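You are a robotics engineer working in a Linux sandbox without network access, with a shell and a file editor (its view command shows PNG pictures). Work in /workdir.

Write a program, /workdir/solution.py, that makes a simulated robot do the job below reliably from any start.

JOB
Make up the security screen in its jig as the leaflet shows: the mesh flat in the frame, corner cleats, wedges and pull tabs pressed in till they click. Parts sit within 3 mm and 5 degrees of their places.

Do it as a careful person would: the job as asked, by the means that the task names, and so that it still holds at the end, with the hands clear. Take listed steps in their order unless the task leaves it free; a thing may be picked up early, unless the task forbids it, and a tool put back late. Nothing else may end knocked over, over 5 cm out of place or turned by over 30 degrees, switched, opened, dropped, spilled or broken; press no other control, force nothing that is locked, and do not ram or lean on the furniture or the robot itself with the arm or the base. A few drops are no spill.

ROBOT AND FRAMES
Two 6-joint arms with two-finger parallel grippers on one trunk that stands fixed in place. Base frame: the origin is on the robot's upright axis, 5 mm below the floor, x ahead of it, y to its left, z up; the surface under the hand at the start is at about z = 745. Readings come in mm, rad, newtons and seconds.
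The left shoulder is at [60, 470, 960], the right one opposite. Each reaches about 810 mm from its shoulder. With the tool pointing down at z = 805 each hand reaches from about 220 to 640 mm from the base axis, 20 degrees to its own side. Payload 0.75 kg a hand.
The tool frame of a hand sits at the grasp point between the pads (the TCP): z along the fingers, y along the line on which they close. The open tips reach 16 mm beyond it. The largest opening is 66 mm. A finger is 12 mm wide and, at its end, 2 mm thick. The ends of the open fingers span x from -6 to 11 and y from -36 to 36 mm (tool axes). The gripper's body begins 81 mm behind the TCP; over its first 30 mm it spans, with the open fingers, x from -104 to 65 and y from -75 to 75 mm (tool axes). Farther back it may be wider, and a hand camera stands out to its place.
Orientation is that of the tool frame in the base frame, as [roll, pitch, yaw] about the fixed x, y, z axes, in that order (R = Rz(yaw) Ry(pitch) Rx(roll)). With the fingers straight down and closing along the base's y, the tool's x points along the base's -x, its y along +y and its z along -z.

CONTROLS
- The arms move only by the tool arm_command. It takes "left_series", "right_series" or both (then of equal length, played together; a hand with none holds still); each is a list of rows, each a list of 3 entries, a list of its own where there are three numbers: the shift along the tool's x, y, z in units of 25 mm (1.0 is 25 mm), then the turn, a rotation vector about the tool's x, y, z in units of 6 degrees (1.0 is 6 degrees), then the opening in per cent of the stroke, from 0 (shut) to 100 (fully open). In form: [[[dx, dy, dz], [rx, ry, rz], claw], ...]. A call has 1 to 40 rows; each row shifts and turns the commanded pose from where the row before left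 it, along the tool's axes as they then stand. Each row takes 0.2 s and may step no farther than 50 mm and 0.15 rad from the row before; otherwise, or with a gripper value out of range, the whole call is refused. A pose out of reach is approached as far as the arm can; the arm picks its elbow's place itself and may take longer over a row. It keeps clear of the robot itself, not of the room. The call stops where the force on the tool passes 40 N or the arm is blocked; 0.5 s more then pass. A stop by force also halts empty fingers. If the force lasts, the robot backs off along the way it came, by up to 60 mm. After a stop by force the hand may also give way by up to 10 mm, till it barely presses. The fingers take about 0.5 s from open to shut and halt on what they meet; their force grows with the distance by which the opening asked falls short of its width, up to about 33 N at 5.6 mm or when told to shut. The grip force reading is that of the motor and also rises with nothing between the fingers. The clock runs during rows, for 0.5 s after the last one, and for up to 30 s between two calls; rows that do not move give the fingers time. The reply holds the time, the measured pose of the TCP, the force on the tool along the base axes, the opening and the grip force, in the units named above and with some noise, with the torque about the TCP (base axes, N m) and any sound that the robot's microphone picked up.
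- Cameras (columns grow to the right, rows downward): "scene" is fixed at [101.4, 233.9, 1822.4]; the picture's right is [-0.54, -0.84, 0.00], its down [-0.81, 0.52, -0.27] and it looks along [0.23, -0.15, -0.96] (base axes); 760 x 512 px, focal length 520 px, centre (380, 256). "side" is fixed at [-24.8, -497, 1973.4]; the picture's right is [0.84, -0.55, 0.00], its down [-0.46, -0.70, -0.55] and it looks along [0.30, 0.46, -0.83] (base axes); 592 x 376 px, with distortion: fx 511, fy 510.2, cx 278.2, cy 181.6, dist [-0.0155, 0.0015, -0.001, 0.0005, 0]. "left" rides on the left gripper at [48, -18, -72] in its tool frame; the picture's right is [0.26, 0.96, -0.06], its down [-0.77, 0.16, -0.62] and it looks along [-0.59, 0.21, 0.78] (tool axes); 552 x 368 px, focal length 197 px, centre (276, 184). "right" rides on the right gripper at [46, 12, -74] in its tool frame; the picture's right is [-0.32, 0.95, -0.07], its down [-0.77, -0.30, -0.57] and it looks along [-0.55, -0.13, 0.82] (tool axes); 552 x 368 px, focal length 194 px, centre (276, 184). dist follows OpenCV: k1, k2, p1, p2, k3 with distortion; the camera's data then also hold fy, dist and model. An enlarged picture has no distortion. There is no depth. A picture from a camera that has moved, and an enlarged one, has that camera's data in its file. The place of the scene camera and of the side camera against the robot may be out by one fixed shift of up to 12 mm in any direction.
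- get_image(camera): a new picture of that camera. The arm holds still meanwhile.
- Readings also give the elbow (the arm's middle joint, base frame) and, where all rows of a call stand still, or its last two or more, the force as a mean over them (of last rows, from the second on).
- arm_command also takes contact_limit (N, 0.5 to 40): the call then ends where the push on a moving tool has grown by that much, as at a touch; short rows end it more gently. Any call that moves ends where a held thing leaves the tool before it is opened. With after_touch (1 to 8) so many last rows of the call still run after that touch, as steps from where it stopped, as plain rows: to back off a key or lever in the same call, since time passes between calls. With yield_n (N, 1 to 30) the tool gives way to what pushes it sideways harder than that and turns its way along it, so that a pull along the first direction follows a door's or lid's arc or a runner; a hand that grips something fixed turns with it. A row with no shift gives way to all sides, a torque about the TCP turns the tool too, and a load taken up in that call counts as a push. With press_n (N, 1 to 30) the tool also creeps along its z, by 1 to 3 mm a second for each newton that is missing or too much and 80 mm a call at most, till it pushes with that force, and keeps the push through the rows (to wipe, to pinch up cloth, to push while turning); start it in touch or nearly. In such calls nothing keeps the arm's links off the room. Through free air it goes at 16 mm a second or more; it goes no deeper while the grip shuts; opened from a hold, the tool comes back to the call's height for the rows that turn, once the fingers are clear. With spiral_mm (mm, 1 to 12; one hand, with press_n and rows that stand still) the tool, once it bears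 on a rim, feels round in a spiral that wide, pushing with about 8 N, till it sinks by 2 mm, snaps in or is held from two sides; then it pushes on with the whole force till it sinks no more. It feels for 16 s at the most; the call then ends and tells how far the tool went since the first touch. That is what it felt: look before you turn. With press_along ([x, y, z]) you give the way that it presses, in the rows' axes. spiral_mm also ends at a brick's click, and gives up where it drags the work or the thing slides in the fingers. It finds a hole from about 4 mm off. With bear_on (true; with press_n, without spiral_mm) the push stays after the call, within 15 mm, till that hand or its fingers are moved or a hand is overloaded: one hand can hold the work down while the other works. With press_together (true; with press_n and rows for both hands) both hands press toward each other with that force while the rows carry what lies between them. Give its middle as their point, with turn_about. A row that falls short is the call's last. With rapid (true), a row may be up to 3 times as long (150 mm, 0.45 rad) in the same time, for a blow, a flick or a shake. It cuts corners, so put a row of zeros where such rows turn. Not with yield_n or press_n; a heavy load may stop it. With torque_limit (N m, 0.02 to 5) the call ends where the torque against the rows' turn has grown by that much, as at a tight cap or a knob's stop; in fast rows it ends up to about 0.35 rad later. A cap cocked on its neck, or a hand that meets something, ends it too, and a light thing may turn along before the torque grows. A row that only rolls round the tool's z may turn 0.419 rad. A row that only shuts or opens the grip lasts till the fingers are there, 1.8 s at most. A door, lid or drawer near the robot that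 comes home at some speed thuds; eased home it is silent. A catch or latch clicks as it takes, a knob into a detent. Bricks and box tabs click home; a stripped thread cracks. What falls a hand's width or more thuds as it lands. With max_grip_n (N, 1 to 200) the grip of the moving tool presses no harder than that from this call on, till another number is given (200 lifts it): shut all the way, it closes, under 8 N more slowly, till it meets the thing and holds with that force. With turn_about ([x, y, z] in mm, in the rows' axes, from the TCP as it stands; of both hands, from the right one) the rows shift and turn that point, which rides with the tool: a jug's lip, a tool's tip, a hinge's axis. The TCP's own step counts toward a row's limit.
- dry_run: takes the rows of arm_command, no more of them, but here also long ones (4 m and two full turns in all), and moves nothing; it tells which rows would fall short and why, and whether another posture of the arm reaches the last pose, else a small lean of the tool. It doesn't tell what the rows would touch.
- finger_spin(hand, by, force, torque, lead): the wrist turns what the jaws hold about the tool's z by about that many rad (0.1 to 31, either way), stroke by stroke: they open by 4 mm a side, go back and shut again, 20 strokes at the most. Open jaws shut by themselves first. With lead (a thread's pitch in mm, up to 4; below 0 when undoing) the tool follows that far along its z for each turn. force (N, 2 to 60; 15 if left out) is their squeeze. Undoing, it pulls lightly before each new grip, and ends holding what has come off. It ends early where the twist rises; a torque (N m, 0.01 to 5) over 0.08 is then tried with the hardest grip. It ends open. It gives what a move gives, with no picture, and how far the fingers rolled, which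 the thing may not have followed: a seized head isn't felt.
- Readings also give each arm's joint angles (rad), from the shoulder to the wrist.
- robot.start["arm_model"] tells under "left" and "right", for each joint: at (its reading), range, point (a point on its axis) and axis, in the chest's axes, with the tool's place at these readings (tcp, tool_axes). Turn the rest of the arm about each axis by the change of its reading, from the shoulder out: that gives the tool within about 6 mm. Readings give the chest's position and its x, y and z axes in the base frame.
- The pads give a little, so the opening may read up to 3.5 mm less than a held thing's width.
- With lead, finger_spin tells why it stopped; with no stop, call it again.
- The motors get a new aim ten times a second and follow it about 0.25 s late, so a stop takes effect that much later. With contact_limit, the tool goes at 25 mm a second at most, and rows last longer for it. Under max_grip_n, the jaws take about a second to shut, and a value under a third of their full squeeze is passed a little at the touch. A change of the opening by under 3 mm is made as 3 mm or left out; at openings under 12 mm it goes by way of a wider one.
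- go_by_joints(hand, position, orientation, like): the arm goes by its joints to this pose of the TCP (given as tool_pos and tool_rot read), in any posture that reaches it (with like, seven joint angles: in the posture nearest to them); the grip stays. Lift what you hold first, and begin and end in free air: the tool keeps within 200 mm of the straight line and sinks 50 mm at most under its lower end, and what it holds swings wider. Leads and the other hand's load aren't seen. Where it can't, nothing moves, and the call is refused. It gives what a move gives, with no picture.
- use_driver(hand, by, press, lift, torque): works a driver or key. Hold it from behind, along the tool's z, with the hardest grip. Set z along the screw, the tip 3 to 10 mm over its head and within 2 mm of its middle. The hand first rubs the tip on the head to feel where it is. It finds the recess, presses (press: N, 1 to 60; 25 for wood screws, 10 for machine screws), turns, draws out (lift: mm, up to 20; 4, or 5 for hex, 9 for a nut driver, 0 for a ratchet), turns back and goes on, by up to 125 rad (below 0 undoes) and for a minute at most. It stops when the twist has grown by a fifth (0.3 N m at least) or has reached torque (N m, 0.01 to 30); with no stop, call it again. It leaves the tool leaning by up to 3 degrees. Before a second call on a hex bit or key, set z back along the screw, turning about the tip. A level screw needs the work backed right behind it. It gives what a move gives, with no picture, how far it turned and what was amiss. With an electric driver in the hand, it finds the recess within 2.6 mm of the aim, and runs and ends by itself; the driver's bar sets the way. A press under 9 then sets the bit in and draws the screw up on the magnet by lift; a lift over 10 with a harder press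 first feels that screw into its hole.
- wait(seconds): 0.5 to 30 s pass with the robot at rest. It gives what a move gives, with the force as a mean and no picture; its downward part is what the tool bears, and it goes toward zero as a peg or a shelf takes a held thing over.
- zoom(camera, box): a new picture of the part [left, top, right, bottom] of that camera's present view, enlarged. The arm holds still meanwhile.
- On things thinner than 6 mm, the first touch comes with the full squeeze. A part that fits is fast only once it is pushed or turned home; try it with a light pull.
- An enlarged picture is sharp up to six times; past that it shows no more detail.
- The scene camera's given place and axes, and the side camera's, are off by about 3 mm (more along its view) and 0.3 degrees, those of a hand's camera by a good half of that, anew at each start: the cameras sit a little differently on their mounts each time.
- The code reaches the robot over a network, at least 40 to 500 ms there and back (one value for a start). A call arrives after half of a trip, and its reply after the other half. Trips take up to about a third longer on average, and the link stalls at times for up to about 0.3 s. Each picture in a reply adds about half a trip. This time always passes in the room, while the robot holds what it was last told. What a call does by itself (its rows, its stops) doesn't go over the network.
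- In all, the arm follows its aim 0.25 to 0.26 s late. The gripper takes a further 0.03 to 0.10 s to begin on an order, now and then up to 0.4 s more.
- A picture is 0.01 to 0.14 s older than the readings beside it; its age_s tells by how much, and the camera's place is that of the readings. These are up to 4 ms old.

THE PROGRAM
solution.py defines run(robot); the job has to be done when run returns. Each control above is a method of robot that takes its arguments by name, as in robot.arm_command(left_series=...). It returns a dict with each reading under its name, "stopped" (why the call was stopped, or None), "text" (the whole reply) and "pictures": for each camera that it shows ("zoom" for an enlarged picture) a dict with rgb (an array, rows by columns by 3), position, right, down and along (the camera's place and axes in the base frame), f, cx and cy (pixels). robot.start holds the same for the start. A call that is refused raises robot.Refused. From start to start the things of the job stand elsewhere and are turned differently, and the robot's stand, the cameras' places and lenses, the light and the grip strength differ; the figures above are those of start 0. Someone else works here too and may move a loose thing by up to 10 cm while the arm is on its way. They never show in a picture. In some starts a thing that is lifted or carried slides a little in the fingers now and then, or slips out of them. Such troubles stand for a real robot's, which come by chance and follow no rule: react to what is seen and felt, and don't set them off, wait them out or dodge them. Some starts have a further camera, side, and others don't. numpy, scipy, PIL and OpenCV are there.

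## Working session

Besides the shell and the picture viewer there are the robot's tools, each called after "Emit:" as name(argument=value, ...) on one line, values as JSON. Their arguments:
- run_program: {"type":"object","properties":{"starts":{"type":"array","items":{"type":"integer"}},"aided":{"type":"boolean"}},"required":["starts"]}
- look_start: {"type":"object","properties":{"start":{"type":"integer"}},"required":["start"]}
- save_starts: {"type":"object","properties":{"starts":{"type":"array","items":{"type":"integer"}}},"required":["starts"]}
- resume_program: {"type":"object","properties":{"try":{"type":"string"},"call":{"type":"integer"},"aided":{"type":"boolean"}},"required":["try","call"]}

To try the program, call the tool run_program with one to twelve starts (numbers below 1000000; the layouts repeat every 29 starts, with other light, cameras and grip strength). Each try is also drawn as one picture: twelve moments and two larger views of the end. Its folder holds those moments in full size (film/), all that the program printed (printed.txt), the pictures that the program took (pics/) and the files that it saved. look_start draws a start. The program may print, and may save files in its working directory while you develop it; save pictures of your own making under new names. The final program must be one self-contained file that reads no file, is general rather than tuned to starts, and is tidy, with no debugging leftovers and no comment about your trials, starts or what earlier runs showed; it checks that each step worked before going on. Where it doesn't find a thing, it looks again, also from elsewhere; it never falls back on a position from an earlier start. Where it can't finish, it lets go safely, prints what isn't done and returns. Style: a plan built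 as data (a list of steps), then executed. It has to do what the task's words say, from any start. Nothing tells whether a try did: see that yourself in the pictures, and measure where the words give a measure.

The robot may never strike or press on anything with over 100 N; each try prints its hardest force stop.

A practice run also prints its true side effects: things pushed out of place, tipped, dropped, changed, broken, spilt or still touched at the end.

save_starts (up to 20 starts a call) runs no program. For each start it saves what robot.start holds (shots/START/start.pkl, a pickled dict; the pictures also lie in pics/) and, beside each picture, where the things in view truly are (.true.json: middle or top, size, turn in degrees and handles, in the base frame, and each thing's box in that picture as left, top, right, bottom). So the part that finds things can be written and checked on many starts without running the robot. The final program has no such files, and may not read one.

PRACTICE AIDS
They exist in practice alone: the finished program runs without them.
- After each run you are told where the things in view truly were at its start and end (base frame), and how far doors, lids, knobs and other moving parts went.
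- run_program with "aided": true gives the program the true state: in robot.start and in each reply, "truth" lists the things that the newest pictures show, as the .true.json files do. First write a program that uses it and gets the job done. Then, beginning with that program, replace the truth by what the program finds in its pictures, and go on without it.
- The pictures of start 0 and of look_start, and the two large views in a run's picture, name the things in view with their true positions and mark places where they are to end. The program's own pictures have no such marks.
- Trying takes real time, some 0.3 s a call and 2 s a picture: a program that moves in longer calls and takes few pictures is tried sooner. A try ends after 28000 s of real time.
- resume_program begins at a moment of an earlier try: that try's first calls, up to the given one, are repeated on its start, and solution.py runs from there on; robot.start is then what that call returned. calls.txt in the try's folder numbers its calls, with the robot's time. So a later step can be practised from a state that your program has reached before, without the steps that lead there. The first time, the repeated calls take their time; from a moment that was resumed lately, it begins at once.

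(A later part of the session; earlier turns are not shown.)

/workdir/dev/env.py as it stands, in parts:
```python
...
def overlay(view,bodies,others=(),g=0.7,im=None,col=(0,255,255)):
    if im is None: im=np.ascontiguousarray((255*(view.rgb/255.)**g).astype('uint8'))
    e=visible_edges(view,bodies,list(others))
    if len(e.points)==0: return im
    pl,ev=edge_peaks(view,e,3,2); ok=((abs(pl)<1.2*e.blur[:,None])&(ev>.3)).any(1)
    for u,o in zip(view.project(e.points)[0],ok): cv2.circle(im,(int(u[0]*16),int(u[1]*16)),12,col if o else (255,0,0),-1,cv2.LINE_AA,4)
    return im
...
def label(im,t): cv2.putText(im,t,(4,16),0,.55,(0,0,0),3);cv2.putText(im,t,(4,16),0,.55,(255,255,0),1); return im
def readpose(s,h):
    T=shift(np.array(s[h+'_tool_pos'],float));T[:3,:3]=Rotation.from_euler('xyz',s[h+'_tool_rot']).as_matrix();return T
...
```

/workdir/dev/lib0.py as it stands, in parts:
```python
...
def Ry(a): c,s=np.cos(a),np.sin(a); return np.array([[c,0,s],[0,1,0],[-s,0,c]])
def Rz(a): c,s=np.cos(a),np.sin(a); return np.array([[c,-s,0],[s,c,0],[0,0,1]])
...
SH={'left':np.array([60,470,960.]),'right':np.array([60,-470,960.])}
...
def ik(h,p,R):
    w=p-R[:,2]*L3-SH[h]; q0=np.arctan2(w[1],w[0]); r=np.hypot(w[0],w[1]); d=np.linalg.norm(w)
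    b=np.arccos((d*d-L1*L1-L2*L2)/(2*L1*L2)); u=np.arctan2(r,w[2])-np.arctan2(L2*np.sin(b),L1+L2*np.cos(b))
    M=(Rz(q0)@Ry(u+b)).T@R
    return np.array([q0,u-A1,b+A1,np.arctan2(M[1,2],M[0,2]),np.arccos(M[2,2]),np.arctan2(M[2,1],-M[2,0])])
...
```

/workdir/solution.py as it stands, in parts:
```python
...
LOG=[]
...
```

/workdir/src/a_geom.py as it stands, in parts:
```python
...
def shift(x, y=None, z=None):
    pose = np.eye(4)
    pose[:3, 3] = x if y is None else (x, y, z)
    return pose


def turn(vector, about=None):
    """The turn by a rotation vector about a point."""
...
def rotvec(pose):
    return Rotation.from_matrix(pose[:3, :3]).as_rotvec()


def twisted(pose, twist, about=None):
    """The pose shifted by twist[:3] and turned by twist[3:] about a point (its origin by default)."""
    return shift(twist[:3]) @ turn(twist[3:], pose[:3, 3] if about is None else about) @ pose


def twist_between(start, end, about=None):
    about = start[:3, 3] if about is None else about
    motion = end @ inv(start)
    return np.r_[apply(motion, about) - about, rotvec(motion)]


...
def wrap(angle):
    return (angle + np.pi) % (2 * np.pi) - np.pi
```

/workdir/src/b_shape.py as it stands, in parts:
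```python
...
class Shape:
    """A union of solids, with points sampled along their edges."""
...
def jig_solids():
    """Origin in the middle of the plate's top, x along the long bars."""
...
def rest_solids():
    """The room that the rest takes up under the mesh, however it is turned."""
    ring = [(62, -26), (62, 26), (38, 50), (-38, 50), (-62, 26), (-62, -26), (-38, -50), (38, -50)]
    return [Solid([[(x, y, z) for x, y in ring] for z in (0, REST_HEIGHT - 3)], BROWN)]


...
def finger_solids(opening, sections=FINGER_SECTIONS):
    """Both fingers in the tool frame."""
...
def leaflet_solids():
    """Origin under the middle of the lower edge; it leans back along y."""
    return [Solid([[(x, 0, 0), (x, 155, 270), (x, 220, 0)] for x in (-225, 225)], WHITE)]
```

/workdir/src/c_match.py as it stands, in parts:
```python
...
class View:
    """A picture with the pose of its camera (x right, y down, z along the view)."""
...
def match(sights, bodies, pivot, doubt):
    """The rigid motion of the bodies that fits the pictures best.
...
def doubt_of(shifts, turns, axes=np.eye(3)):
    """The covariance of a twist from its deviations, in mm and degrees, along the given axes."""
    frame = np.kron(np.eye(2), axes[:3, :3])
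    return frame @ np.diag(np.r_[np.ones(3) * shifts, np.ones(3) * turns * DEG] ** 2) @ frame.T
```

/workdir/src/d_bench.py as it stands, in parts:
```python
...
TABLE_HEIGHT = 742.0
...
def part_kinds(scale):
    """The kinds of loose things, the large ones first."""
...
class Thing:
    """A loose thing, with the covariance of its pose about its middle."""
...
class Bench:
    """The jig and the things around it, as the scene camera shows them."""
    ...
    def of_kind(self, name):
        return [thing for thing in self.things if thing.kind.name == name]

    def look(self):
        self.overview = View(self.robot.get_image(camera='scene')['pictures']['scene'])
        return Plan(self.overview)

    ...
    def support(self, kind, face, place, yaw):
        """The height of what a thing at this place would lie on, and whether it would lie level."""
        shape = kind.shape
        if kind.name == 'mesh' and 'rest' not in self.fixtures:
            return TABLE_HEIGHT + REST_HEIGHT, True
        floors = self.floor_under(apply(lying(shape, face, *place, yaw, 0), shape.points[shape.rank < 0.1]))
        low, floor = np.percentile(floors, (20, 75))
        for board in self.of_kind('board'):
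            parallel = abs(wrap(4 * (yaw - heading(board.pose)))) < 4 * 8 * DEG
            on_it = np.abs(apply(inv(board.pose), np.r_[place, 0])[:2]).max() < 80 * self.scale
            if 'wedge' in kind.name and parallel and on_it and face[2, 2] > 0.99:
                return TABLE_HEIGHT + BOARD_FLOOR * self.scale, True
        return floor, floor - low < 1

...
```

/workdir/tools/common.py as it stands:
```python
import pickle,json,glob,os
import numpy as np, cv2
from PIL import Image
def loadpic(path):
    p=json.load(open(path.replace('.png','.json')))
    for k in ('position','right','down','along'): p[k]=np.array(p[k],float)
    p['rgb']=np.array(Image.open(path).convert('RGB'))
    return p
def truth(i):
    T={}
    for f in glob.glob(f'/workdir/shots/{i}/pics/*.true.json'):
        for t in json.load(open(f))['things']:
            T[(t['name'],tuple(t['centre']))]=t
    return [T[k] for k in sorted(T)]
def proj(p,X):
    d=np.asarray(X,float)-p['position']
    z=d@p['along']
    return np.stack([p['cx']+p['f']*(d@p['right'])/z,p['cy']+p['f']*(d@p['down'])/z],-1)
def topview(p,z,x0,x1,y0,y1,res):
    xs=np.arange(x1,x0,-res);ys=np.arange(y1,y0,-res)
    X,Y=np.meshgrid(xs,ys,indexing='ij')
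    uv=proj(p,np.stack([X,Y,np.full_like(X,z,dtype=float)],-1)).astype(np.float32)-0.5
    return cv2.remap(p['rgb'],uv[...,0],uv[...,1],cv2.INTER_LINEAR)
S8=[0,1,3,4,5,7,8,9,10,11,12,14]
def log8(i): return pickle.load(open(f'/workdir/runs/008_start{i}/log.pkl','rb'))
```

```bash
cd /workdir && cat >> dev/env.py <<'E'
def loadbench(i):
    s,F,T=pickle.load(open('/workdir/dev/bench/bench%d.pkl'%i,'rb')); b=Bench(None); b.scale=s; b.kinds=part_kinds(s)
    b.fixtures={k:Body({'jig':Shape(jig_solids(),s),'leaflet':Shape(leaflet_solids()),'rest':Shape(rest_solids())}[k],v) for k,v in F.items()}
    b.things=[Thing(b.kinds[n],p,doubt_of(1,1)) for n,p in T]; return b
E
cat > dev/t_hand.py <<'E'
exec(open('/workdir/dev/env.py').read())
for i in map(int,sys.argv[1:]):
    b=loadbench(i); L=log8(i); out=[]; ims=[]
    for h in('left','right'):
        E=np.eye(4); first=True; txt=[]
        for k,l in enumerate([l for l in L if l[0]=='pic' and l[1]==h]):
            if 0<k<5: continue
            v=View(l[4]); rp=readpose(l[3],h); v.pose=E@v.told; tool=E@rp
            marks=[b.fixtures['jig']]+[t.body for t in b.things if t.kind.name!='mesh']
            oth=[Body(Shape(finger_solids(l[3][h+'_grip_width'])),tool),b.fixtures['leaflet']]+[t.body for t in b.of_kind('mesh')]
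            t0=time.time(); m=match([(v,oth)],marks,tool[:3,3],doubt_of(9,3.5) if first else doubt_of(6,1.5)); first=False
            v.pose=inv(m.motion)@v.pose; T=v.pose@inv(v.told)@rp; tw=twist_between(rp,T)
            E=shift(tw[:3])@turn(tw[3:],rp[:3,3])
            oth[0]=Body(oth[0].shape,T); ims.append((m.share,label(overlay(v,marks,oth),'%d %s %d %.2f'%(i,h,k,m.share))))
            out.append((h,l[3],l[5],v.told,v.pose,m.information,m.share)); txt.append('%.2f'%m.share+(str(np.r_[tw[:3],tw[3:]/DEG].round(0).astype(int)) if k in(0,5) else ''))
        print(i,h,' '.join(txt),'t%.1f'%(time.time()-t0))
    pickle.dump((out,ims),open('/tmp/hand%d.pkl'%i,'wb'))
E
python3 dev/t_hand.py 0 1 3 4 5 > /tmp/o1 2>&1 & python3 dev/t_hand.py 7 8 9 10 11 12 14 > /tmp/o2 2>&1; wait; cat /tmp/o1 /tmp/o2
```

```text
0 left 0.72[ 1  7 -5  2  1  1] 0.77[ 4 10 -3  2  0  3] 0.66 0.69 0.73 0.71 0.53 0.79 0.56 0.65 0.70 0.74 0.63 t0.4
0 right 0.64[ 1  4 -3 -2 -1  3] 0.76[ 2  4 -1 -3 -1  2] 0.64 0.75 0.66 0.75 0.72 0.72 0.73 0.74 0.64 0.76 0.73 t0.3
1 left 0.82[ 3  6 -1 -2  3  4] 0.76[ 4  8 -4 -2  4  2] 0.61 0.73 t0.4
1 right 0.69[ 1  1  1 -1 -1  4] 0.65[-1  4  1 -2 -1  3] 0.59 0.78 t0.4
3 left 0.77[  4   5 -11   2  -1  -1] 0.70[ 8  4 -8  2 -1 -1] 0.72 0.67 t0.3
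3 right 0.66[ 1 12 -8  1  0 -2] 0.71[-1 12 -7  1  0 -2] 0.70 0.66 t0.3
4 left 0.71[-8 -5  7  0 -2 -1] 0.70[-6 -6  8  0 -3  0] 0.71 0.69 t0.4
4 right 0.64[-1  2  2 -1  1 -1] 0.65[-2  2  0 -1  1 -1] 0.62 0.59 t0.4
5 left 0.67[ 2  1 -1  1  1  1] 0.59[-2  2  0  1  1  1] 0.65 0.68 0.67 0.60 0.65 0.58 0.67 0.66 0.67 0.66 0.62 t0.3
5 right 0.63[-2 -2  2 -2  1  4] 0.69[ 1 -5  4 -3  0  3] 0.71 0.69 0.59 0.71 0.73 0.67 0.67 0.71 0.66 0.66 0.73 t0.3
7 left 0.73[-8 -2  1 -1  1 -1] 0.62[-8  1 -1  0  2 -1] 0.71 0.67 0.74 0.74 0.65 0.61 0.59 0.81 0.72 0.75 0.78 t0.3
7 right 0.63[-8 -4 -1 -1  0  4] 0.70[-7 -5 -1 -2  0  4] 0.78 0.74 0.69 0.77 0.65 0.75 0.79 0.58 0.75 0.59 0.60 t0.3
8 left 0.79[-12  -1   5   3  -3  -4] 0.66[-16   3   2   3  -2  -4] 0.74 0.64 t0.4
8 right 0.73[-10   5   9   1   0   3] 0.58[-12   8   7   1   1   4] 0.66 0.77 t0.4
9 left 0.79[-1 -1 12 -3 -3  1] 0.73[-3 -3  5 -4 -1  0] 0.72 0.76 t0.3
9 right 0.75[ 4 13  6 -1 -2  4] 0.81[ 3 14  9 -1 -2  4] 0.65 0.73 t0.4
10 left 0.67[-8 -3  3 -2  1 -1] 0.54[-5 -1  6 -3  0 -1] 0.64 0.66 t0.4
10 right 0.75[-6  0 -5 -3 -2  3] 0.76[-5 -1 -3 -3 -3  2] 0.72 0.79 t0.3
11 left 0.74[-5 -2  5 -2  2  3] 0.62[-4 -1  7 -2  2  3] 0.58 0.71 t0.3
11 right 0.64[-11   3   7   1  -1   0] 0.72[-10   0   6   1  -1   0] 0.66 0.84 t0.3
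12 left 0.75[-12  -1   7  -1   3   3] 0.75[-13  -2  11  -1   3   3] 0.58 0.78 t0.3
12 right 0.72[-10  -5   6   1   2  -2] 0.75[-16 -11   4   1   2  -2] 0.76 0.72 t0.4
14 left 0.77[-9  5  5 -1  2  1] 0.75[-9  8  5 -1  2  0] 0.66 0.72 t0.3
14 right 0.65[-8 -1  7  2  2 -1] 0.61[-6 -5 11  2  1 -2] 0.69 0.63 t0.3
```

```bash
cd /workdir && python3 - <<'E'
p='/workdir/src/d_bench.py'; s=open(p).read()
s=s.replace('''        if kind.name == 'mesh' and 'rest' not in''','''        if kind.name == 'board':
            return TABLE_HEIGHT, True
        if kind.name == 'mesh' and 'rest' not in''')
open(p,'w').write(s)
E
cat > /tmp/t.py <<'E'
exec(open('/workdir/dev/env.py').read())
sys.path.insert(0,'/workdir/dev'); import lib0
def axes(h,q):
    R0=lib0.Rz(q[0]); S=lib0.SH[h]; e=S+R0@lib0.Ry(q[1]+lib0.A1)@[0,0,lib0.L1]; R2=R0@lib0.Ry(q[1]+q[2]); w=e+R2@[0,0,300]; R3=R2@lib0.Rz(q[3]); R4=R3@lib0.Ry(q[4])
    return np.array([S,S,e,w,w,w]),np.array([Z,R0[:,1],R0[:,1],R2[:,2],R3[:,1],R4[:,2]])
for i in(0,5,7):
    out,ims=pickle.load(open('/tmp/hand%d.pkl'%i,'rb'))
    for h in('left','right'):
        A=[];Y_=[];ex=[];JJ=[]
        for o in [o for o in out if o[0]==h]:
            rp=readpose(o[1],h); q=lib0.ik(h,rp[:3,3],rp[:3,:3]); P,W=axes(h,q); p=rp[:3,3]; R=rp[:3,:3]
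            J=np.vstack([np.cross(W,p-P).T,W.T]); T=o[4]@inv(o[3])@rp; y=twist_between(rp,T)
            G=np.vstack([np.c_[np.eye(3),np.cross(np.eye(3),p-[480,0,750]).T],np.c_[np.zeros((3,3)),np.eye(3)]])
            C=np.kron(np.eye(2),R); g=p-80*R[:,2]; tau=np.cross(g-P,-Z); tau=(tau*W).sum(1)/500
            sc=np.r_[(p-[480,0,750]),0,0,0][:,None]
            A.append(np.c_[J*.035,G*np.r_[8,8,8,.006,.006,.006],C*np.r_[1.5,1.5,1.5,.004,.004,.004],J*tau*.02,sc*.007]);Y_.append(y);JJ.append(J)
            ex.append(wrap(lib0.ik(h,*o[2])-q))
        w=np.tile(np.r_[[1/.5]*3,[1/.004]*3],len(A)); A=np.vstack(A);y=np.concatenate(Y_)
        x=np.linalg.solve((A*w[:,None]).T@(A*w[:,None])+np.eye(A.shape[1]),(A*w[:,None]).T@(y*w)); r=(y-A@x).reshape(-1,6)
        print(i,h,'rms',np.r_[r.std(0)[:3],r.std(0)[3:]/DEG],'q deg',x[:6]*.035/DEG,'base',x[6:12].round(1),'cam',x[12:18].round(1),'sag',x[19:23].round(1),x[-1].round(1))
        dq=np.array([np.linalg.solve(J,k) for J,k in zip(JJ,r)]); ex=np.array(ex)
        print('    joint res mrad',dq.std(0)*1e3,'corr',np.array([np.corrcoef(dq[:,k],ex[:,k])[0,1] for k in range(6)]))
E
python3 /tmp/t.py
```

```text
0 left rms [0.2  0.22 0.3  0.07 0.07 0.06] q deg [-0.17  0.7  -0.28  2.1   2.38 -2.87] base [ 0.4  0.4 -0.4  0.6  0.1 -0.3] cam [-1.  -1.  -0.7 -0.2 -0.1 -0.2] sag [-0.3 -0.   0.3  0.2] -0.5
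    joint res mrad [0.79 0.59 1.18 2.39 1.88 2.44] corr [-0.77  0.03  0.28  0.11 -0.17  0.35]
0 right rms [0.11 0.17 0.24 0.06 0.05 0.04] q deg [ 0.62  0.16 -0.01 -1.49  1.28 -1.68] base [ 0.6  0.8 -0.2 -0.1  0.4 -0. ] cam [-0.3 -0.1 -0.4 -0.5  0.5 -0.1] sag [-0.1  0.3  0.3  0.2] -0.3
    joint res mrad [0.36 1.16 2.49 1.28 2.45 1.76] corr [-0.22 -0.57 -0.36  0.11 -0.42  0.05]
5 left rms [0.15 0.12 0.21 0.05 0.06 0.05] q deg [ 0.23  0.45 -0.55 -0.28  1.74 -1.23] base [ 0.2 -0.1  0.2  0.4 -0.2 -0. ] cam [-1.7 -0.4  0.5 -0.  -0.1 -0.1] sag [-0.1  0.2 -0.1 -0.2] -0.6
    joint res mrad [0.45 1.21 2.41 1.48 2.18 1.86] corr [ 0.06 -0.22  0.13 -0.18 -0.21 -0.55]
5 right rms [0.15 0.12 0.22 0.05 0.05 0.05] q deg [ 0.27 -0.12 -0.08 -0.56  1.32 -2.97] base [ 0.3 -0.1  0.4  0.6  0.9  0.1] cam [ 0.7  0.2 -0.4 -1.2  0.1 -0.2] sag [-0.   0.2  0.4  0.1] -0.6
    joint res mrad [0.79 0.81 1.21 3.46 1.3  3.99] corr [ 0.32 -0.17  0.19  0.1   0.4  -0.12]
7 left rms [0.19 0.18 0.21 0.04 0.05 0.04] q deg [ 0.48 -0.16  0.11 -2.13  0.36  2.42] base [-0.5 -0.3  0.3  0.  -0.3  0.3] cam [ 0.9 -1.1 -0.2  0.5  0.1  0.1] sag [0.1 0.  0.1 0. ] -1.0
    joint res mrad [0.54 1.13 2.57 1.81 2.28 1.99] corr [-0.51  0.04  0.05 -0.77 -0.19 -0.4 ]
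7 right rms [0.15 0.12 0.18 0.04 0.09 0.07] q deg [-0.    0.12 -0.02  0.27  0.77 -4.41] base [-0.6 -0.7  0.2  0.4  0.3  0. ] cam [-0.   1.5  0.8  0.3 -0.5 -0.3] sag [-0.1 -0.1 -0.1  0.2] -1.0
    joint res mrad [0.42 1.08 2.52 1.32 2.98 2.02] corr [-0.49 -0.08 -0.11 -0.1  -0.33 -0.16]
```

```bash
cd /workdir && cat > src/e_kin.py <<'E'
# ---------------------------------------------------------------- kinematics

UPPER_ARM, CRANK, FOREARM, HAND = 305.85, 0.196, 300.0, 199.75
JOINT_LOW = np.array([-2.9, -1.7, 0.25, -2.9, 0.2, -2.9])
JOINT_HIGH = np.array([2.9, 1.125, 2.9, 2.9, 2.09, 2.9])
DOWN = np.diag([-1.0, 1, -1, 1])


def chain(side, joints):
    """The tool pose, and the twist about the tool's origin that each joint makes."""
    pose, origins, axes = shift(SHOULDERS[side]), [], []
    angles = joints + np.array([0, CRANK, -CRANK, 0, 0, 0])
    for angle, axis, length in zip(angles, (Z, Y, Y, Z, Y, Z), (0, UPPER_ARM, FOREARM, 0, 0, HAND)):
        origins.append(pose[:3, 3])
        axes.append(pose[:3, :3] @ axis)
        pose = pose @ turn(angle * axis) @ shift(length * Z)
    return pose, np.c_[np.cross(axes, pose[:3, 3] - origins), axes].T


def joints_of(side, poses):
    """The joint angles for one or many tool poses; the elbow is straight where they are out of reach."""
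    wrist = poses[..., :3, 3] - HAND * poses[..., :3, 2] - SHOULDERS[side]
    x, y, z = np.moveaxis(wrist, -1, 0)
    cosine = (x * x + y * y + z * z - UPPER_ARM ** 2 - FOREARM ** 2) / (2 * UPPER_ARM * FOREARM)
    waist, bend = np.arctan2(y, x), np.arccos(np.clip(cosine, -1, 1))
    lean = np.arctan2(np.hypot(x, y), z) - np.arctan2(FOREARM * np.sin(bend), UPPER_ARM + FOREARM * np.cos(bend))
    forearm = Rotation.from_euler('ZY', np.stack([waist, lean + bend], -1)).as_matrix()
    hand = np.swapaxes(forearm, -1, -2) @ poses[..., :3, :3]
    return np.stack([waist, lean - CRANK, bend + CRANK, np.arctan2(hand[..., 1, 2], hand[..., 0, 2]),
                     np.arccos(np.clip(hand[..., 2, 2], -1, 1)), np.arctan2(hand[..., 2, 1], -hand[..., 2, 0])], -1)


class Calibration:
    """Where the tool and its camera truly are for given joint readings; it learns from each picture."""
    OFFSETS, SAG, BASE, SCALE, CAMERA = slice(0, 6), slice(6, 9), slice(9, 15), 15, slice(16, 22)
    DOUBTS = np.r_[0.012, 0.012, 0.012, 0.04, 0.04, 0.05, [0.005] * 3, [8.0] * 3, [0.005] * 3, 0.006,
                   [1.6] * 3, [0.003] * 3]
    ANCHOR = np.array([480.0, 0.0, 760.0])

    def __init__(self, side, mount):
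        self.side, self.mount = side, mount
        self.values, self.covariance = np.zeros(22), np.diag(self.DOUBTS ** 2)
        self.last_place = self.ANCHOR

    def errors(self, joints, values):
        """True joint angles less their readings."""
        upper, fore = np.sin(joints[..., 1] + CRANK), np.sin(joints[..., 1] + joints[..., 2])
        errors = np.zeros_like(joints) + values[self.OFFSETS]
        loads = np.stack([upper, fore, np.sin(joints[..., [1, 2, 4]].sum(-1))], -1)
        errors[..., [1, 2, 4]] += loads * values[self.SAG]
        return errors

    def base(self, values):
        return twisted(np.eye(4), values[self.BASE], self.ANCHOR)

    def in_world(self, pose, values):
        return self.base(values) @ shift((pose[:3, 3] - self.ANCHOR) * values[self.SCALE]) @ pose

    def tool(self, joints):
        return self.in_world(chain(self.side, joints + self.errors(joints, self.values))[0], self.values)

    def camera_in_tool(self, values):
        return twisted(self.mount, values[self.CAMERA])

    def camera(self, joints, values):
        tool = chain(self.side, joints + self.errors(joints, values))[0]
        return self.in_world(tool @ self.camera_in_tool(values), values)

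    def joints(self, poses):
        """The readings at which the tool truly has these poses."""
        poses = inv(self.base(self.values)) @ poses
        poses[..., :3, 3] = self.ANCHOR + (poses[..., :3, 3] - self.ANCHOR) / (1 + self.values[self.SCALE])
        true = joints_of(self.side, poses)
        return true - self.errors(true - self.values[self.OFFSETS], self.values)

    def rates(self, camera, pivot):
        """The twist of a camera pose, given as a function of the values, for a change of each value."""
        pose, steps = camera(self.values), np.diag(self.DOUBTS * 0.01)
        return np.array([twist_between(pose, camera(self.values + step), pivot) / step.sum() for step in steps]).T

    def wander(self, place):
        """The scene camera's map is not quite true to scale, so it holds less well far from the last look."""
        self.covariance[9:12, 9:12] += np.eye(3) * (0.003 * np.linalg.norm(place - self.last_place)) ** 2
        self.last_place = place

    def learn(self, view, camera, pivot, landmarks, others, least=0.45):
        """Corrects the values by where the landmarks show in the view; tells whether they were found."""
        rates, play = self.rates(camera, pivot), doubt_of(0.25, 0.08)
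        doubt = 2 * rates @ self.covariance @ rates.T + 9 * play
        view.pose = camera(self.values)
        found = match([(view, others)], landmarks, pivot, doubt)
        if found.share < least or found.count < 25:
            return False
        seen = -twist_between(np.eye(4), found.motion, pivot)
        damping = np.linalg.inv(np.eye(6) + 0.2 * found.information @ play) * 0.2
        pull = damping @ (found.information + np.linalg.inv(doubt)) @ seen
        self.covariance = np.linalg.inv(np.linalg.inv(self.covariance) + rates.T @ damping @ found.information @ rates)
        self.values = self.values + self.covariance @ rates.T @ pull
        view.pose = camera(self.values)
        self.report = (found.share, found.count, seen)
        return True


E
cat > tools/build.py <<'E'
import sys,glob
src=''.join(open(f).read() for f in sorted(glob.glob('/workdir/src/*.py')))
for f in sys.argv[1:]: src+='\n\n'+open(f).read()
compile(src,'solution.py','exec'); open('/workdir/solution.py','w').write(src); print(len(src.splitlines()),'lines')
E
cat > dev/x1.py <<'E'
import pickle
def run(robot):
    h='left'; LOG=[]
    def rp(s):
        T=shift(np.array(s[h+'_tool_pos'],float));T[:3,:3]=Rotation.from_euler('xyz',s[h+'_tool_rot']).as_matrix();return T
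    S=dict(T=rp(robot.start),claw=0,last=robot.start)
    def rows(Q):
        R=[]
        for q in Q:
            T=chain(h,q)[0]; d=inv(S['T'])@T; S['T']=T; R.append([(d[:3,3]/25).tolist(),(rotvec(d)/DEG/6).tolist(),S['claw']])
        return R
    def send(Q,tag,**k):
        r=S['last']=robot.arm_command(left_series=rows(Q),**k); LOG.append((tag,Q[-1],joints_of(h,rp(r)),r[h+'_force'],r[h+'_torque'],r['stopped'],r['time'],r['text'])); return r
    def go(q,tag,n=None,**k):
        q0=joints_of(h,S['T']); n=n or int(np.abs(q-q0).max()/0.05)+1
        return send(list(np.linspace(q0,q,n+1)[1:]),tag,**k)
    def sync(q):
        T=S['T']=chain(h,q)[0]; robot.go_by_joints(hand=h,position=T[:3,3].tolist(),orientation=Rotation.from_matrix(T[:3,:3]).as_euler('xyz').tolist())
    P=lambda x,y,z,lean=0: joints_of(h,shift(x,y,z)@turn(-0.74*Z)@turn(-lean*Y)@DOWN)
    q=P(452,110,830); sync(q)
    for q1 in(1.1,1.14,1.17,1.2,1.22):
        k=np.array([-.3,q1,.55,0,.7,0]); T0=S['T']; print(q1,robot.dry_run(left_series=rows([k]))['text'][:200]); S['T']=T0
    for k in list(range(0,16))+list(range(16,-16,-1))+list(range(-16,6)): send([q+k*1e-3],'ramp')
    rng=np.random.default_rng(0)
    for j in range(6):
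        t=q+rng.uniform(-.02,.02,6); go(t,'plain',2)
        A=np.linspace(1.9,.7,10); B=np.array([7,10,7,5,5,8])*1e-3
        send([t+(-1)**i*a*B for i,a in enumerate(A) for _ in range(1+j%2)]+[t],'dither%d'%(j%2))
    for lean in(0,.5):
        go(P(452,110,790,lean),'go',12)
        for z in range(780,725,-5):
            r=go(P(452,110,z,lean),'press%d'%(lean*10),2)
            if r['stopped'] or abs(r[h+'_force'][2])>30: break
        go(P(452,110,800,lean),'up',4)
    sync(P(452,110,830)); go(P(452,110,790),'go',4)
    go(P(452,110,750),'contact',10,contact_limit=5); go(P(452,110,750),'still'); go(P(452,110,790),'up',4)
    sync(P(452,110,830)); go(P(452,110,778),'go',4)
    go(P(452,110,778),'pressn',15,press_n=25); go(P(452,110,778),'still'); go(P(452,110,818),'up',4)
    pickle.dump(LOG,open('log.pkl','wb'))
E
python3 tools/build.py dev/x1.py
```

```text
910 lines
```

Emit:
run_program(starts=[0], aided=true)

```text
start 0: the program ran to its end; ended at 129 s after 112 calls; force stops 1, the hardest at 43 N; side effects: none; picture: runs/009_start0/film.png
truly, at the start (base frame, mm): long frame bar middle [675.0, 393.0, 752.0], turned 54.0 degrees; short frame bar middle [364.0, 419.0, 752.0], turned -74.0 degrees; long frame bar middle [510.0, 473.0, 752.0], turned -66.0 degrees; short frame bar middle [299.0, 354.0, 752.0], turned -75.0 degrees; steel mesh sheet middle [523.0, -199.0, 772.0], turned -80.0 degrees; corner cleat middle [291.0, 573.0, 753.0], turned 123.0 degrees; long mesh wedge middle [398.0, -228.0, 761.0], turned -85.0 degrees; corner cleat middle [224.0, 391.0, 753.0], turned 1.0 degrees; short mesh wedge middle [314.0, -235.0, 761.0], turned 95.0 degrees; pull tab middle [292.0, -8.0, 752.0], turned -11.0 degrees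; corner cleat middle [287.0, 169.0, 753.0], turned 87.0 degrees; long mesh wedge middle [356.0, -231.0, 761.0], turned -85.0 degrees; corner cleat middle [252.0, 77.0, 753.0], turned 25.0 degrees; short mesh wedge middle [473.0, -66.0, 752.0], turned 3.0 degrees; pull tab middle [294.0, -72.0, 752.0], turned -77.0 degrees; wedge board middle [335.0, -233.0, 753.0], turned -85.0 degrees
truly, at the end (base frame, mm): long frame bar middle [675.0, 393.0, 752.0], turned 54.0 degrees; short frame bar middle [364.0, 419.0, 752.0], turned -74.0 degrees; long frame bar middle [510.0, 473.0, 752.0], turned -66.0 degrees; short frame bar middle [299.0, 354.0, 752.0], turned -75.0 degrees; steel mesh sheet middle [523.0, -199.0, 772.0], turned -80.0 degrees; corner cleat middle [291.0, 573.0, 753.0], turned 123.0 degrees; long mesh wedge middle [398.0, -228.0, 761.0], turned -85.0 degrees; corner cleat middle [224.0, 391.0, 753.0], turned 1.0 degrees; short mesh wedge middle [314.0, -235.0, 761.0], turned 95.0 degrees; pull tab middle [292.0, -8.0, 752.0], turned -11.0 degrees; corner cleat middle [287.0, 169.0, 753.0], turned 87.0 degrees; long mesh wedge middle [356.0, -231.0, 761.0], turned -85.0 degrees; corner cleat middle [252.0, 77.0, 753.0], turned 25.0 degrees; short mesh wedge middle [473.0, -66.0, 752.0], turned 3.0 degrees; pull tab middle [294.0, -72.0, 752.0], turned -77.0 degrees; wedge board middle [335.0, -233.0, 753.0], turned -85.0 degrees
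1.1 every row is in reach
1.14 every row is in reach
1.17 every row is in reach
1.2 every row is in reach
1.22 every row is in reach
```

```bash
cd /workdir && cat > /tmp/t.py <<'E'
exec(open('/workdir/dev/env.py').read())
np.set_printoptions(precision=1)
L=pickle.load(open('/workdir/runs/009_start0/log.pkl','rb'))
R=[l for l in L if l[0]=='ramp']; q=R[0][1]; print(q)
for j in range(6): print(j,' '.join('%.0f'%((l[2][j]-q[j])*1e4) for l in R[::2]))
print(' ',' '.join('%.0f'%((l[1][0]-q[0])*1e4) for l in R[::2]))
for l in L:
    if l[0]!='ramp':
        a,b=chain('left',l[1])[0],chain('left',l[2])[0]
        print(l[0],(l[1]-l[2])*1e3,'z%.0f'%a[2,3],(b-a)[:3,3],np.array(l[3]),l[5] or '')
print([l[7][:600] for l in L if l[0]=='pressn'])
E
python3 /tmp/t.py
```

```text
[-0.7  0.8  1.2  0.   1.2 -0. ]
0 -6 -5 -6 17 38 56 62 75 94 94 95 96 94 93 93 85 63 30 26 8 -14 -52 -54 -73 -90 -95 -98 -98 -93 -94 -89 -76 -71 -47 -17
1 142 148 148 159 177 205 251 249 271 275 283 289 281 293 283 286 290 287 283 273 282 284 248 260 240 200 194 180 187 189 188 201 204 200 205
2 68 57 126 104 129 162 143 204 228 220 181 173 183 115 122 118 70 66 66 62 44 -22 -0 -55 -59 -44 -5 22 12 20 39 43 38 43 75
3 15 16 15 16 17 18 116 117 119 120 97 98 75 64 42 41 39 38 -62 -62 -63 -53 -116 -116 -191 -189 -136 -71 -94 -62 -41 -20 -19 -8 -7
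4 89 26 56 36 64 103 166 87 160 184 95 167 106 151 15 66 61 27 -29 -95 -47 -24 -110 -66 -84 -179 -141 -193 -101 -70 -68 37 -13 37 31
5 -25 -24 -26 7 28 46 59 70 90 90 98 99 84 87 94 66 36 2 -6 -44 -56 -118 -116 -96 -146 -110 -102 -106 -113 -86 -89 -73 -58 -28 1
  0 20 40 60 80 100 120 140 160 140 120 100 80 60 40 20 0 -20 -40 -60 -80 -100 -120 -140 -160 -140 -120 -100 -80 -60 -40 -20 0 20 40
plain [  5.7 -27.6 -18.   -0.7  -0.5   4.9] z840 [ -8.7   4.  -19.7] [-1.7  1.7 -1.8] 
dither0 [ -0.9 -27.3 -10.7  -0.8   1.7   0.3] z840 [ -4.3   4.7 -17.5] [ 1.3 -1.6 -1.3] 
plain [ -2.  -10.3  -6.7   1.3   5.3  -3.2] z825 [-1.3  2.2 -7.3] [ 1.9 -0.7  1.6] 
dither1 [  0.2 -22.2  -4.2   1.7   2.6   0.7] z825 [ -3.2   2.3 -12.8] [ 3.5 -3.3 -1.1] 
plain [  6.3 -39.4   0.7  -1.1  -3.1   7.1] z837 [ -6.3   1.5 -20.5] [ 6.1 -6.7 -3.1] 
dither0 [ -1.7 -32.   -7.6   0.7   2.7   0.5] z837 [ -4.    4.6 -18.9] [ 4.6 -3.4 -3.6] 
plain [ -4.  -15.6 -16.4  -2.5  -4.1   6.1] z837 [ -3.9   7.2 -12.9] [-5.6  5.4  0.4] 
dither1 [  0.2 -22.7  -8.5  -0.5   9.    3.4] z837 [ -2.7   2.5 -14.5] [ 5.1 -5.2 -0.4] 
plain [  5.2 -24.8  -1.7   2.4   0.3   3.8] z827 [ -5.    0.3 -13.5] [ 2.6 -2.3 -1. ] 
dither0 [ -0.5 -25.4  -8.7  -0.    5.9   1. ] z827 [ -3.6   3.6 -15.7] [ 5.7 -4.9 -1.9] 
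plain [  1.8 -25.7 -15.4  -2.3  -2.   -2. ] z837 [ -6.7   5.3 -18. ] [ 0.1  0.  -0.7] 
dither1 [  0.4 -22.5  -6.7   1.8   6.1  -1.8] z837 [ -3.2   2.1 -13.9] [ 3.2 -4.8  0. ] 
go [ -5.  -11.7  -1.5   1.9  -2.8   4.5] z790 [-0.7  3.8 -6.6] [-0.7  1.   2.1] 
press0 [ -4.9 -11.4   0.9   1.9  -5.5   4.7] z780 [-0.6  3.6 -5.8] [0.7 1.4 3. ] 
press0 [ -4.9  -2.    0.2   1.9 -12.2   4.7] z775 [-0.5  3.5 -1. ] [-1.4  2.1  7.8] 
press0 [ -5.    6.5   1.5   1.9 -22.    2.6] z770 [-0.4  3.5  3.9] [-4.6  4.4 14.5] 
press0 [ -5.1  15.1   2.5   1.9 -31.5   2.5] z765 [-0.3  3.5  8.7] [-7.7  7.5 21.5] 
press0 [ -5.   23.3   3.    1.9 -40.3   2.6] z760 [-0.3  3.4 13.2] [-8.8  9.8 26.1] 
press0 [ -5.1  33.7   0.6   1.9 -46.3   2.5] z755 [-0.2  3.4 18.1] [-13.5  13.4  30.9] 
up [ -5.  -40.2  -6.2   1.    2.4   4. ] z800 [ -4.6   7.5 -22.9] [ 5.4 -3.9 -4. ] 
go [ -8.8 -17.3   1.5  -6.1  -9.1   2.8] z790 [ 0.4  6.5 -9.6] [1.4 0.4 5.2] 
press5 [ -9.8   6.2  -4.2  -1.1 -19.   -1.1] z780 [0.7 6.5 0.2] [-5.4  8.  18.7] 
press5 [ -9.6  16.4  -5.2  -2.9 -22.2   1.7] z775 [1.4 5.9 5. ] [-11.4  12.8  23.7] 
press5 [ -9.6  27.   -4.8  -2.9 -31.2   1.7] z770 [1.8 5.5 9.9] [-15.1  15.2  28.9] 
press5 [ -4.4  37.1  -4.7 -10.3 -34.4   9. ] z765 [ 1.3  2.8 15. ] [-12.1  11.8  20. ] stopped in row 2 (left hand): the force on the tool passed its limit at 43 N (the readings are from after the stop); the commanded pose is now the measured one
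up [ -5.8  22.4  -3.7  -1.2 -31.7   3.4] z800 [-0.4  4.7  7.7] [ 3.4 -3.6 -3. ] 
go [-4.2 -9.8 -1.4 -1.7 -2.8  1.9] z790 [-0.3  3.7 -5.6] [ 1.5 -0.4  2.9] 
contact [ -4.1  44.9   0.2  -1.7 -63.2   2. ] z750 [-1.   4.3 24. ] [ 2.1 -0.6  2.8] stopped in row 5 (left hand): the force on the tool changed by as much as was asked; the commanded pose now lies on the row's line, as far along as the tool got
still [ -4.1  44.9   0.2  -1.7 -63.2   2. ] z750 [-1.   4.3 24. ] [ 2.5 -1.1  3.1] 
up [ -4.2  18.9   4.6   1.9 -65.5   1.5] z790 [-5.   7.1 11.5] [ 0.1  0.3 -3.3] 
go [-4.3 -7.1 -1.3  1.8 -3.6 -1.7] z778 [-0.5  3.1 -4.1] [0.1 0.7 7.2] 
pressn [-4.4 -7.8 -1.7  1.8 -0.5 -1.8] z778 [-0.2  2.9 -4.6] [-8.6  8.4 25.8] 
still [-4.4 -7.8 -1.7  1.8 -0.5 -1.8] z778 [-0.2  2.9 -4.6] [-8.7  8.7 25.5] 
up [ -4.1 -65.  -21.2   1.9  42.2  -1.4] z818 [ -5.4   7.4 -40.2] [ 3.9 -3.6 -3.5] 
['time: 126.2\nleft_tool_pos: [451.8, 112.9, 773.4]\nleft_tool_rot: [-3.14, -0.01, 2.405]\nleft_force: [-8.6, 8.4, 25.8]\nleft_mean force: [-7.16, 7.24, 24.32]\nleft_torque: [0.24, 0.25, 0.02]\nleft_grip_width: 0.0\nleft_gripper_force: 0.0\nleft_joint angles: [0.738, 0.857, 0.0, 1.192, 0.002, 1.103, 0.002]\nleft_elbow: [256.0, 291.2, 1111.0]\nright_tool_pos: [348.0, -41.8, 954.1]\nright_tool_rot: [-3.121, -0.016, -3.133]\nright_force: [-0.4, 0.8, -0.1]\nright_mean force: [0.34, 0.28, 0.13]\nright_torque: [0.01, -0.07, 0.01]\nright_grip_width: 65.9\nright_gripper_force: 0.2\nright_joint angles: [0.977, 0.616, 0.0']
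```

```bash
cd /workdir && cat > /tmp/t.py <<'E'
exec(open('/workdir/dev/env.py').read())
np.set_printoptions(precision=2)
L=pickle.load(open('/workdir/runs/009_start0/log.pkl','rb'))
def tau(l): J=chain('left',l[2])[1]; return -(J[:3].T@l[3]/1000+J[3:].T@l[4])
for name,R in(('ramp',[l for l in L if l[0]=='ramp']),('press',[l for l in L if l[0] in('press0','press5') and not l[5]])):
    e=np.array([l[1]-l[2] for l in R]); t=np.array([tau(l) for l in R])
    for j in range(6):
        p=np.polyfit(e[:,j],t[:,j],1); print(name,j,'K %.1f off %.2f'%tuple(p),'sd e %.1f t %.3f res %.3f'%(e[:,j].std()*1e3,t[:,j].std(),(t[:,j]-np.polyval(p,e[:,j])).std()))
R=[l for l in L if l[0]=='ramp']
for j in range(6): print(j,' '.join('%.0f'%((l[1][j]-l[2][j])*1e3) for l in R))
for j in range(3): print('xyz'[j],' '.join('%.0f'%((chain('left',l[2])[0]-chain('left',l[1])[0])[j,3]*10) for l in R))
print([l[7][800:] for l in L if l[0]=='pressn'])
E
python3 /tmp/t.py; sed -n 8,9p runs/009_start0/calls.txt | cut -c1-400
```

```text
ramp 0 K 24.2 off 0.00 sd e 5.0 t 0.300 res 0.274
ramp 1 K 53.7 off 0.92 sd e 9.4 t 0.802 res 0.621
ramp 2 K -55.3 off -0.63 sd e 2.8 t 1.265 res 1.255
ramp 3 K 27.6 off 0.01 sd e 2.8 t 0.147 res 0.126
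ramp 4 K 145.0 off 0.14 sd e 4.2 t 0.890 res 0.655
ramp 5 K 13.3 off -0.00 sd e 3.8 t 0.064 res 0.038
press 0 K 98.7 off -0.01 sd e 2.2 t 0.337 res 0.257
press 1 K 240.5 off 4.71 sd e 13.6 t 3.333 res 0.684
press 2 K 172.5 off 1.06 sd e 3.0 t 0.717 res 0.488
press 3 K 4.8 off -0.11 sd e 2.0 t 0.086 res 0.086
press 4 K 103.6 off 0.78 sd e 12.3 t 1.324 res 0.367
press 5 K 19.3 off 0.00 sd e 1.6 t 0.050 res 0.039
0 1 2 2 3 5 5 4 3 4 4 4 5 6 7 7 6 7 6 5 4 2 2 0 -1 -1 -2 -3 -4 -5 -6 -6 -5 -6 -5 -5 -6 -7 -8 -7 -8 -7 -6 -5 -6 -7 -7 -7 -6 -7 -6 -4 -3 -2 -2 -0 0 1 2 3 4 5 6 6 6 7 6 7 6 6 6
1 -14 -13 -13 -11 -11 -9 -10 -11 -10 -11 -10 -10 -13 -12 -11 -12 -11 -13 -14 -16 -16 -17 -19 -20 -20 -23 -23 -23 -24 -25 -27 -28 -29 -29 -31 -32 -32 -33 -33 -35 -36 -37 -38 -37 -37 -38 -40 -38 -40 -37 -34 -32 -31 -30 -28 -28 -27 -26 -25 -25 -23 -23 -22 -21 -20 -19 -18 -17 -16 -15
2 -7 -7 -4 -9 -9 -9 -4 -6 -5 -8 -6 -4 -2 -2 -6 -8 -7 -7 -8 -4 -6 -7 -7 -8 -10 -8 -6 -9 -8 -9 -10 -10 -7 -10 -9 -8 -11 -12 -12 -11 -12 -9 -8 -10 -12 -11 -8 -11 -10 -11 -10 -13 -11 -13 -12 -10 -9 -10 -8 -5 -8 -7 -6 -6 -4 -3 -2 -5 -3 -3
3 -2 -1 0 1 2 3 4 5 6 7 8 -1 0 1 2 3 4 3 2 1 2 1 0 1 0 1 -0 1 -0 -1 -2 -3 -4 -5 -6 -5 2 1 0 -1 -2 -3 -5 1 -0 -1 -2 -3 3 4 5 2 2 1 -3 0 1 2 0 1 0 1 0 1 2 2 3 4 5 3
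4 -9 -5 -1 8 -2 2 2 0 2 -1 -0 1 -5 -1 5 -3 -0 -3 -4 -11 3 -1 -7 -2 -3 -4 -9 -7 3 1 -5 1 -6 0 -5 -5 -1 -3 4 -0 -3 -4 -8 -0 -1 -1 -7 -6 -8 0 4 2 2 9 9 1 2 2 1 1 3 5 -6 -4 1 -3 -2 1 1 1
5 3 3 4 5 7 7 5 4 5 5 5 5 6 7 7 6 7 6 5 4 2 1 0 0 -0 -1 -3 -5 -5 -6 -5 -3 -4 -1 -2 -4 -3 -4 -2 -3 -2 -2 2 1 -0 -1 -4 -1 -1 -0 -3 -2 -2 -1 1 2 3 2 3 4 5 6 5 6 6 5 5 4 4 5
x -43 -41 -31 -33 -53 -50 -38 -43 -42 -53 -52 -37 -47 -45 -44 -59 -56 -58 -58 -58 -40 -43 -49 -43 -45 -43 -39 -41 -22 -23 -31 -29 -27 -28 -33 -28 -37 -39 -31 -32 -43 -36 -43 -38 -39 -34 -40 -43 -49 -41 -37 -47 -46 -38 -36 -49 -50 -53 -53 -52 -54 -54 -65 -65 -55 -53 -53 -52 -50 -48
y 39 28 10 3 9 -1 -8 1 -8 4 -5 -1 0 -11 -12 5 -6 5 15 23 12 24 41 38 49 52 59 66 58 68 80 69 80 75 80 82 76 87 77 88 91 85 87 75 86 90 93 92 90 72 56 61 56 44 43 43 33 29 24 13 14 4 19 11 -5 2 -6 -2 -7 -7
z -94 -86 -78 -83 -81 -73 -65 -72 -65 -80 -72 -66 -74 -66 -74 -84 -76 -84 -91 -92 -102 -109 -118 -125 -133 -143 -137 -144 -151 -159 -167 -177 -172 -183 -186 -189 -201 -208 -211 -219 -228 -221 -227 -224 -231 -238 -239 -235 -244 -230 -210 -210 -201 -194 -184 -177 -169 -163 -155 -147 -144 -143 -134 -126 -119 -110 -102 -105 -97 -90
['0.0, 1.0, -0.0002], [-0.0007, 0.0002, 1.0]]\nstops so far: 1, the hardest at 43 N']
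8 4.5 s arm_command
9 5.3 s arm_command
```

```bash
cd /workdir && cat > /tmp/t.py <<'E'
exec(open('/workdir/dev/env.py').read())
np.set_printoptions(precision=2)
L=pickle.load(open('/workdir/runs/009_start0/log.pkl','rb'))
R=[l for l in L if l[0]=='ramp']
def Q(q,dp,dr,kind):
    T=chain('left',q)[0]; r=Rotation.from_matrix(T[:3,:3]); f=lambda v,d:np.round(v/d)*d
    T[:3,3]=f(T[:3,3],dp)
    T[:3,:3]=(Rotation.from_euler('xyz',f(r.as_euler('xyz'),dr)) if kind=='e' else Rotation.from_quat(f(r.as_quat(),dr)) if kind=='q' else Rotation.from_rotvec(f(r.as_rotvec(),dr))).as_matrix(); return joints_of('left',T)
for dp,dr,k in((1e-6,1e-6,'e'),(1e-6,.01,'e'),(1,.01,'e'),(1,1e-6,'e'),(1e-6,.5*DEG,'e'),(1e-6,.01,'r')):
    e=np.array([Q(l[1],dp,dr,k)-l[2] for l in R])*1e3; print(dp,dr,k,e.std(0),np.diff(e,axis=0).std(0))
E=np.array([Rotation.from_matrix(chain('left',l[2])[0][:3,:3]).as_euler('xyz') for l in R]);C=np.array([Rotation.from_matrix(chain('left',l[1])[0][:3,:3]).as_euler('xyz') for l in R])
e=np.array([Q(l[1],1,.01,'e')-l[2] for l in R])*1e3
for j in range(6): print(j,' '.join('%.0f'%x for x in e[:,j]))
E
python3 /tmp/t.py
```

```text
1e-06 1e-06 e [5.04 9.44 2.77 2.77 4.15 3.82] [0.95 1.38 2.05 2.08 4.8  1.3 ]
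1e-06 0.01 e [5.25 9.77 4.81 3.92 6.29 5.17] [1.28 3.69 6.84 3.28 8.96 2.69]
1 0.01 e [5.23 9.57 5.54 3.92 6.49 5.08] [1.32 3.93 7.09 3.28 8.97 2.73]
1 1e-06 e [5.03 9.23 4.01 2.77 4.58 3.8 ] [1.02 1.74 2.87 2.08 5.05 1.39]
1e-06 0.008726646259971648 e [5.16 9.24 4.96 3.92 6.23 4.77] [1.43 3.64 6.53 3.74 9.02 2.7 ]
1e-06 0.01 r [5.12 9.76 4.83 3.35 6.7  4.44] [1.45 3.25 5.77 4.08 8.81 3.61]
0 0 1 3 4 6 7 6 6 3 3 4 5 6 7 6 6 7 6 4 4 3 1 -0 -1 -3 0 -2 -3 -4 -6 -6 -5 -7 -5 -5 -7 -8 -9 -8 -6 -5 -5 -4 -6 -6 -7 -8 -7 -9 -7 -6 -2 -1 -2 0 1 3 4 2 3 4 6 5 7 6 6 7 6 7 7
1 -14 -15 -10 -11 -13 -6 -9 -12 -14 -10 -12 -14 -11 -13 -12 -8 -8 -8 -14 -17 -14 -21 -20 -19 -25 -24 -22 -20 -27 -26 -23 -30 -29 -27 -34 -31 -30 -28 -34 -34 -32 -37 -36 -32 -40 -39 -42 -36 -43 -35 -35 -33 -35 -25 -26 -28 -23 -24 -25 -20 -20 -23 -25 -19 -20 -21 -15 -17 -19 -12
2 -7 -2 -8 -10 -5 -15 -6 -3 2 -10 -4 2 -5 -1 -6 -16 -11 -16 -7 -3 -9 -0 -5 -10 -3 -5 -7 -15 -5 -10 -15 -6 -7 -15 -4 -7 -14 -20 -12 -15 -21 -7 -11 -18 -6 -10 -7 -14 -3 -13 -8 -12 -5 -21 -15 -9 -18 -14 -7 -14 -12 -6 -2 -10 -4 2 -7 -6 0 -9
3 0 0 0 0 0 0 0 0 11 11 11 1 1 1 1 1 1 1 1 1 3 3 3 5 5 -5 -5 -2 -2 -2 -2 -2 -2 -5 -5 -3 5 5 5 -6 -6 -6 -6 -0 0 0 0 0 8 8 8 3 2 1 -5 -3 -3 -3 5 5 2 2 0 0 4 3 3 2 2 0
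4 -9 -11 5 10 -5 10 5 -3 -5 3 -1 -6 -0 -0 3 6 3 5 -6 -10 7 -7 -8 2 -9 -7 -7 1 -1 3 1 -4 -6 6 -10 -7 2 6 1 3 6 -9 -7 6 -8 -3 -5 -0 -14 5 6 1 -5 16 10 -4 11 6 -1 10 6 3 -11 1 1 -8 4 4 -2 8
5 3 4 6 7 9 10 8 8 1 1 2 3 4 5 4 3 5 3 2 2 -0 -2 -3 -3 -4 2 -0 -2 -3 -5 -3 -2 -3 1 -0 -2 -2 -3 -1 5 5 5 -2 -4 -4 -5 -10 -7 -8 -6 -8 -5 -5 -5 -3 9 10 10 3 4 6 8 7 9 6 6 6 5 6 7
```

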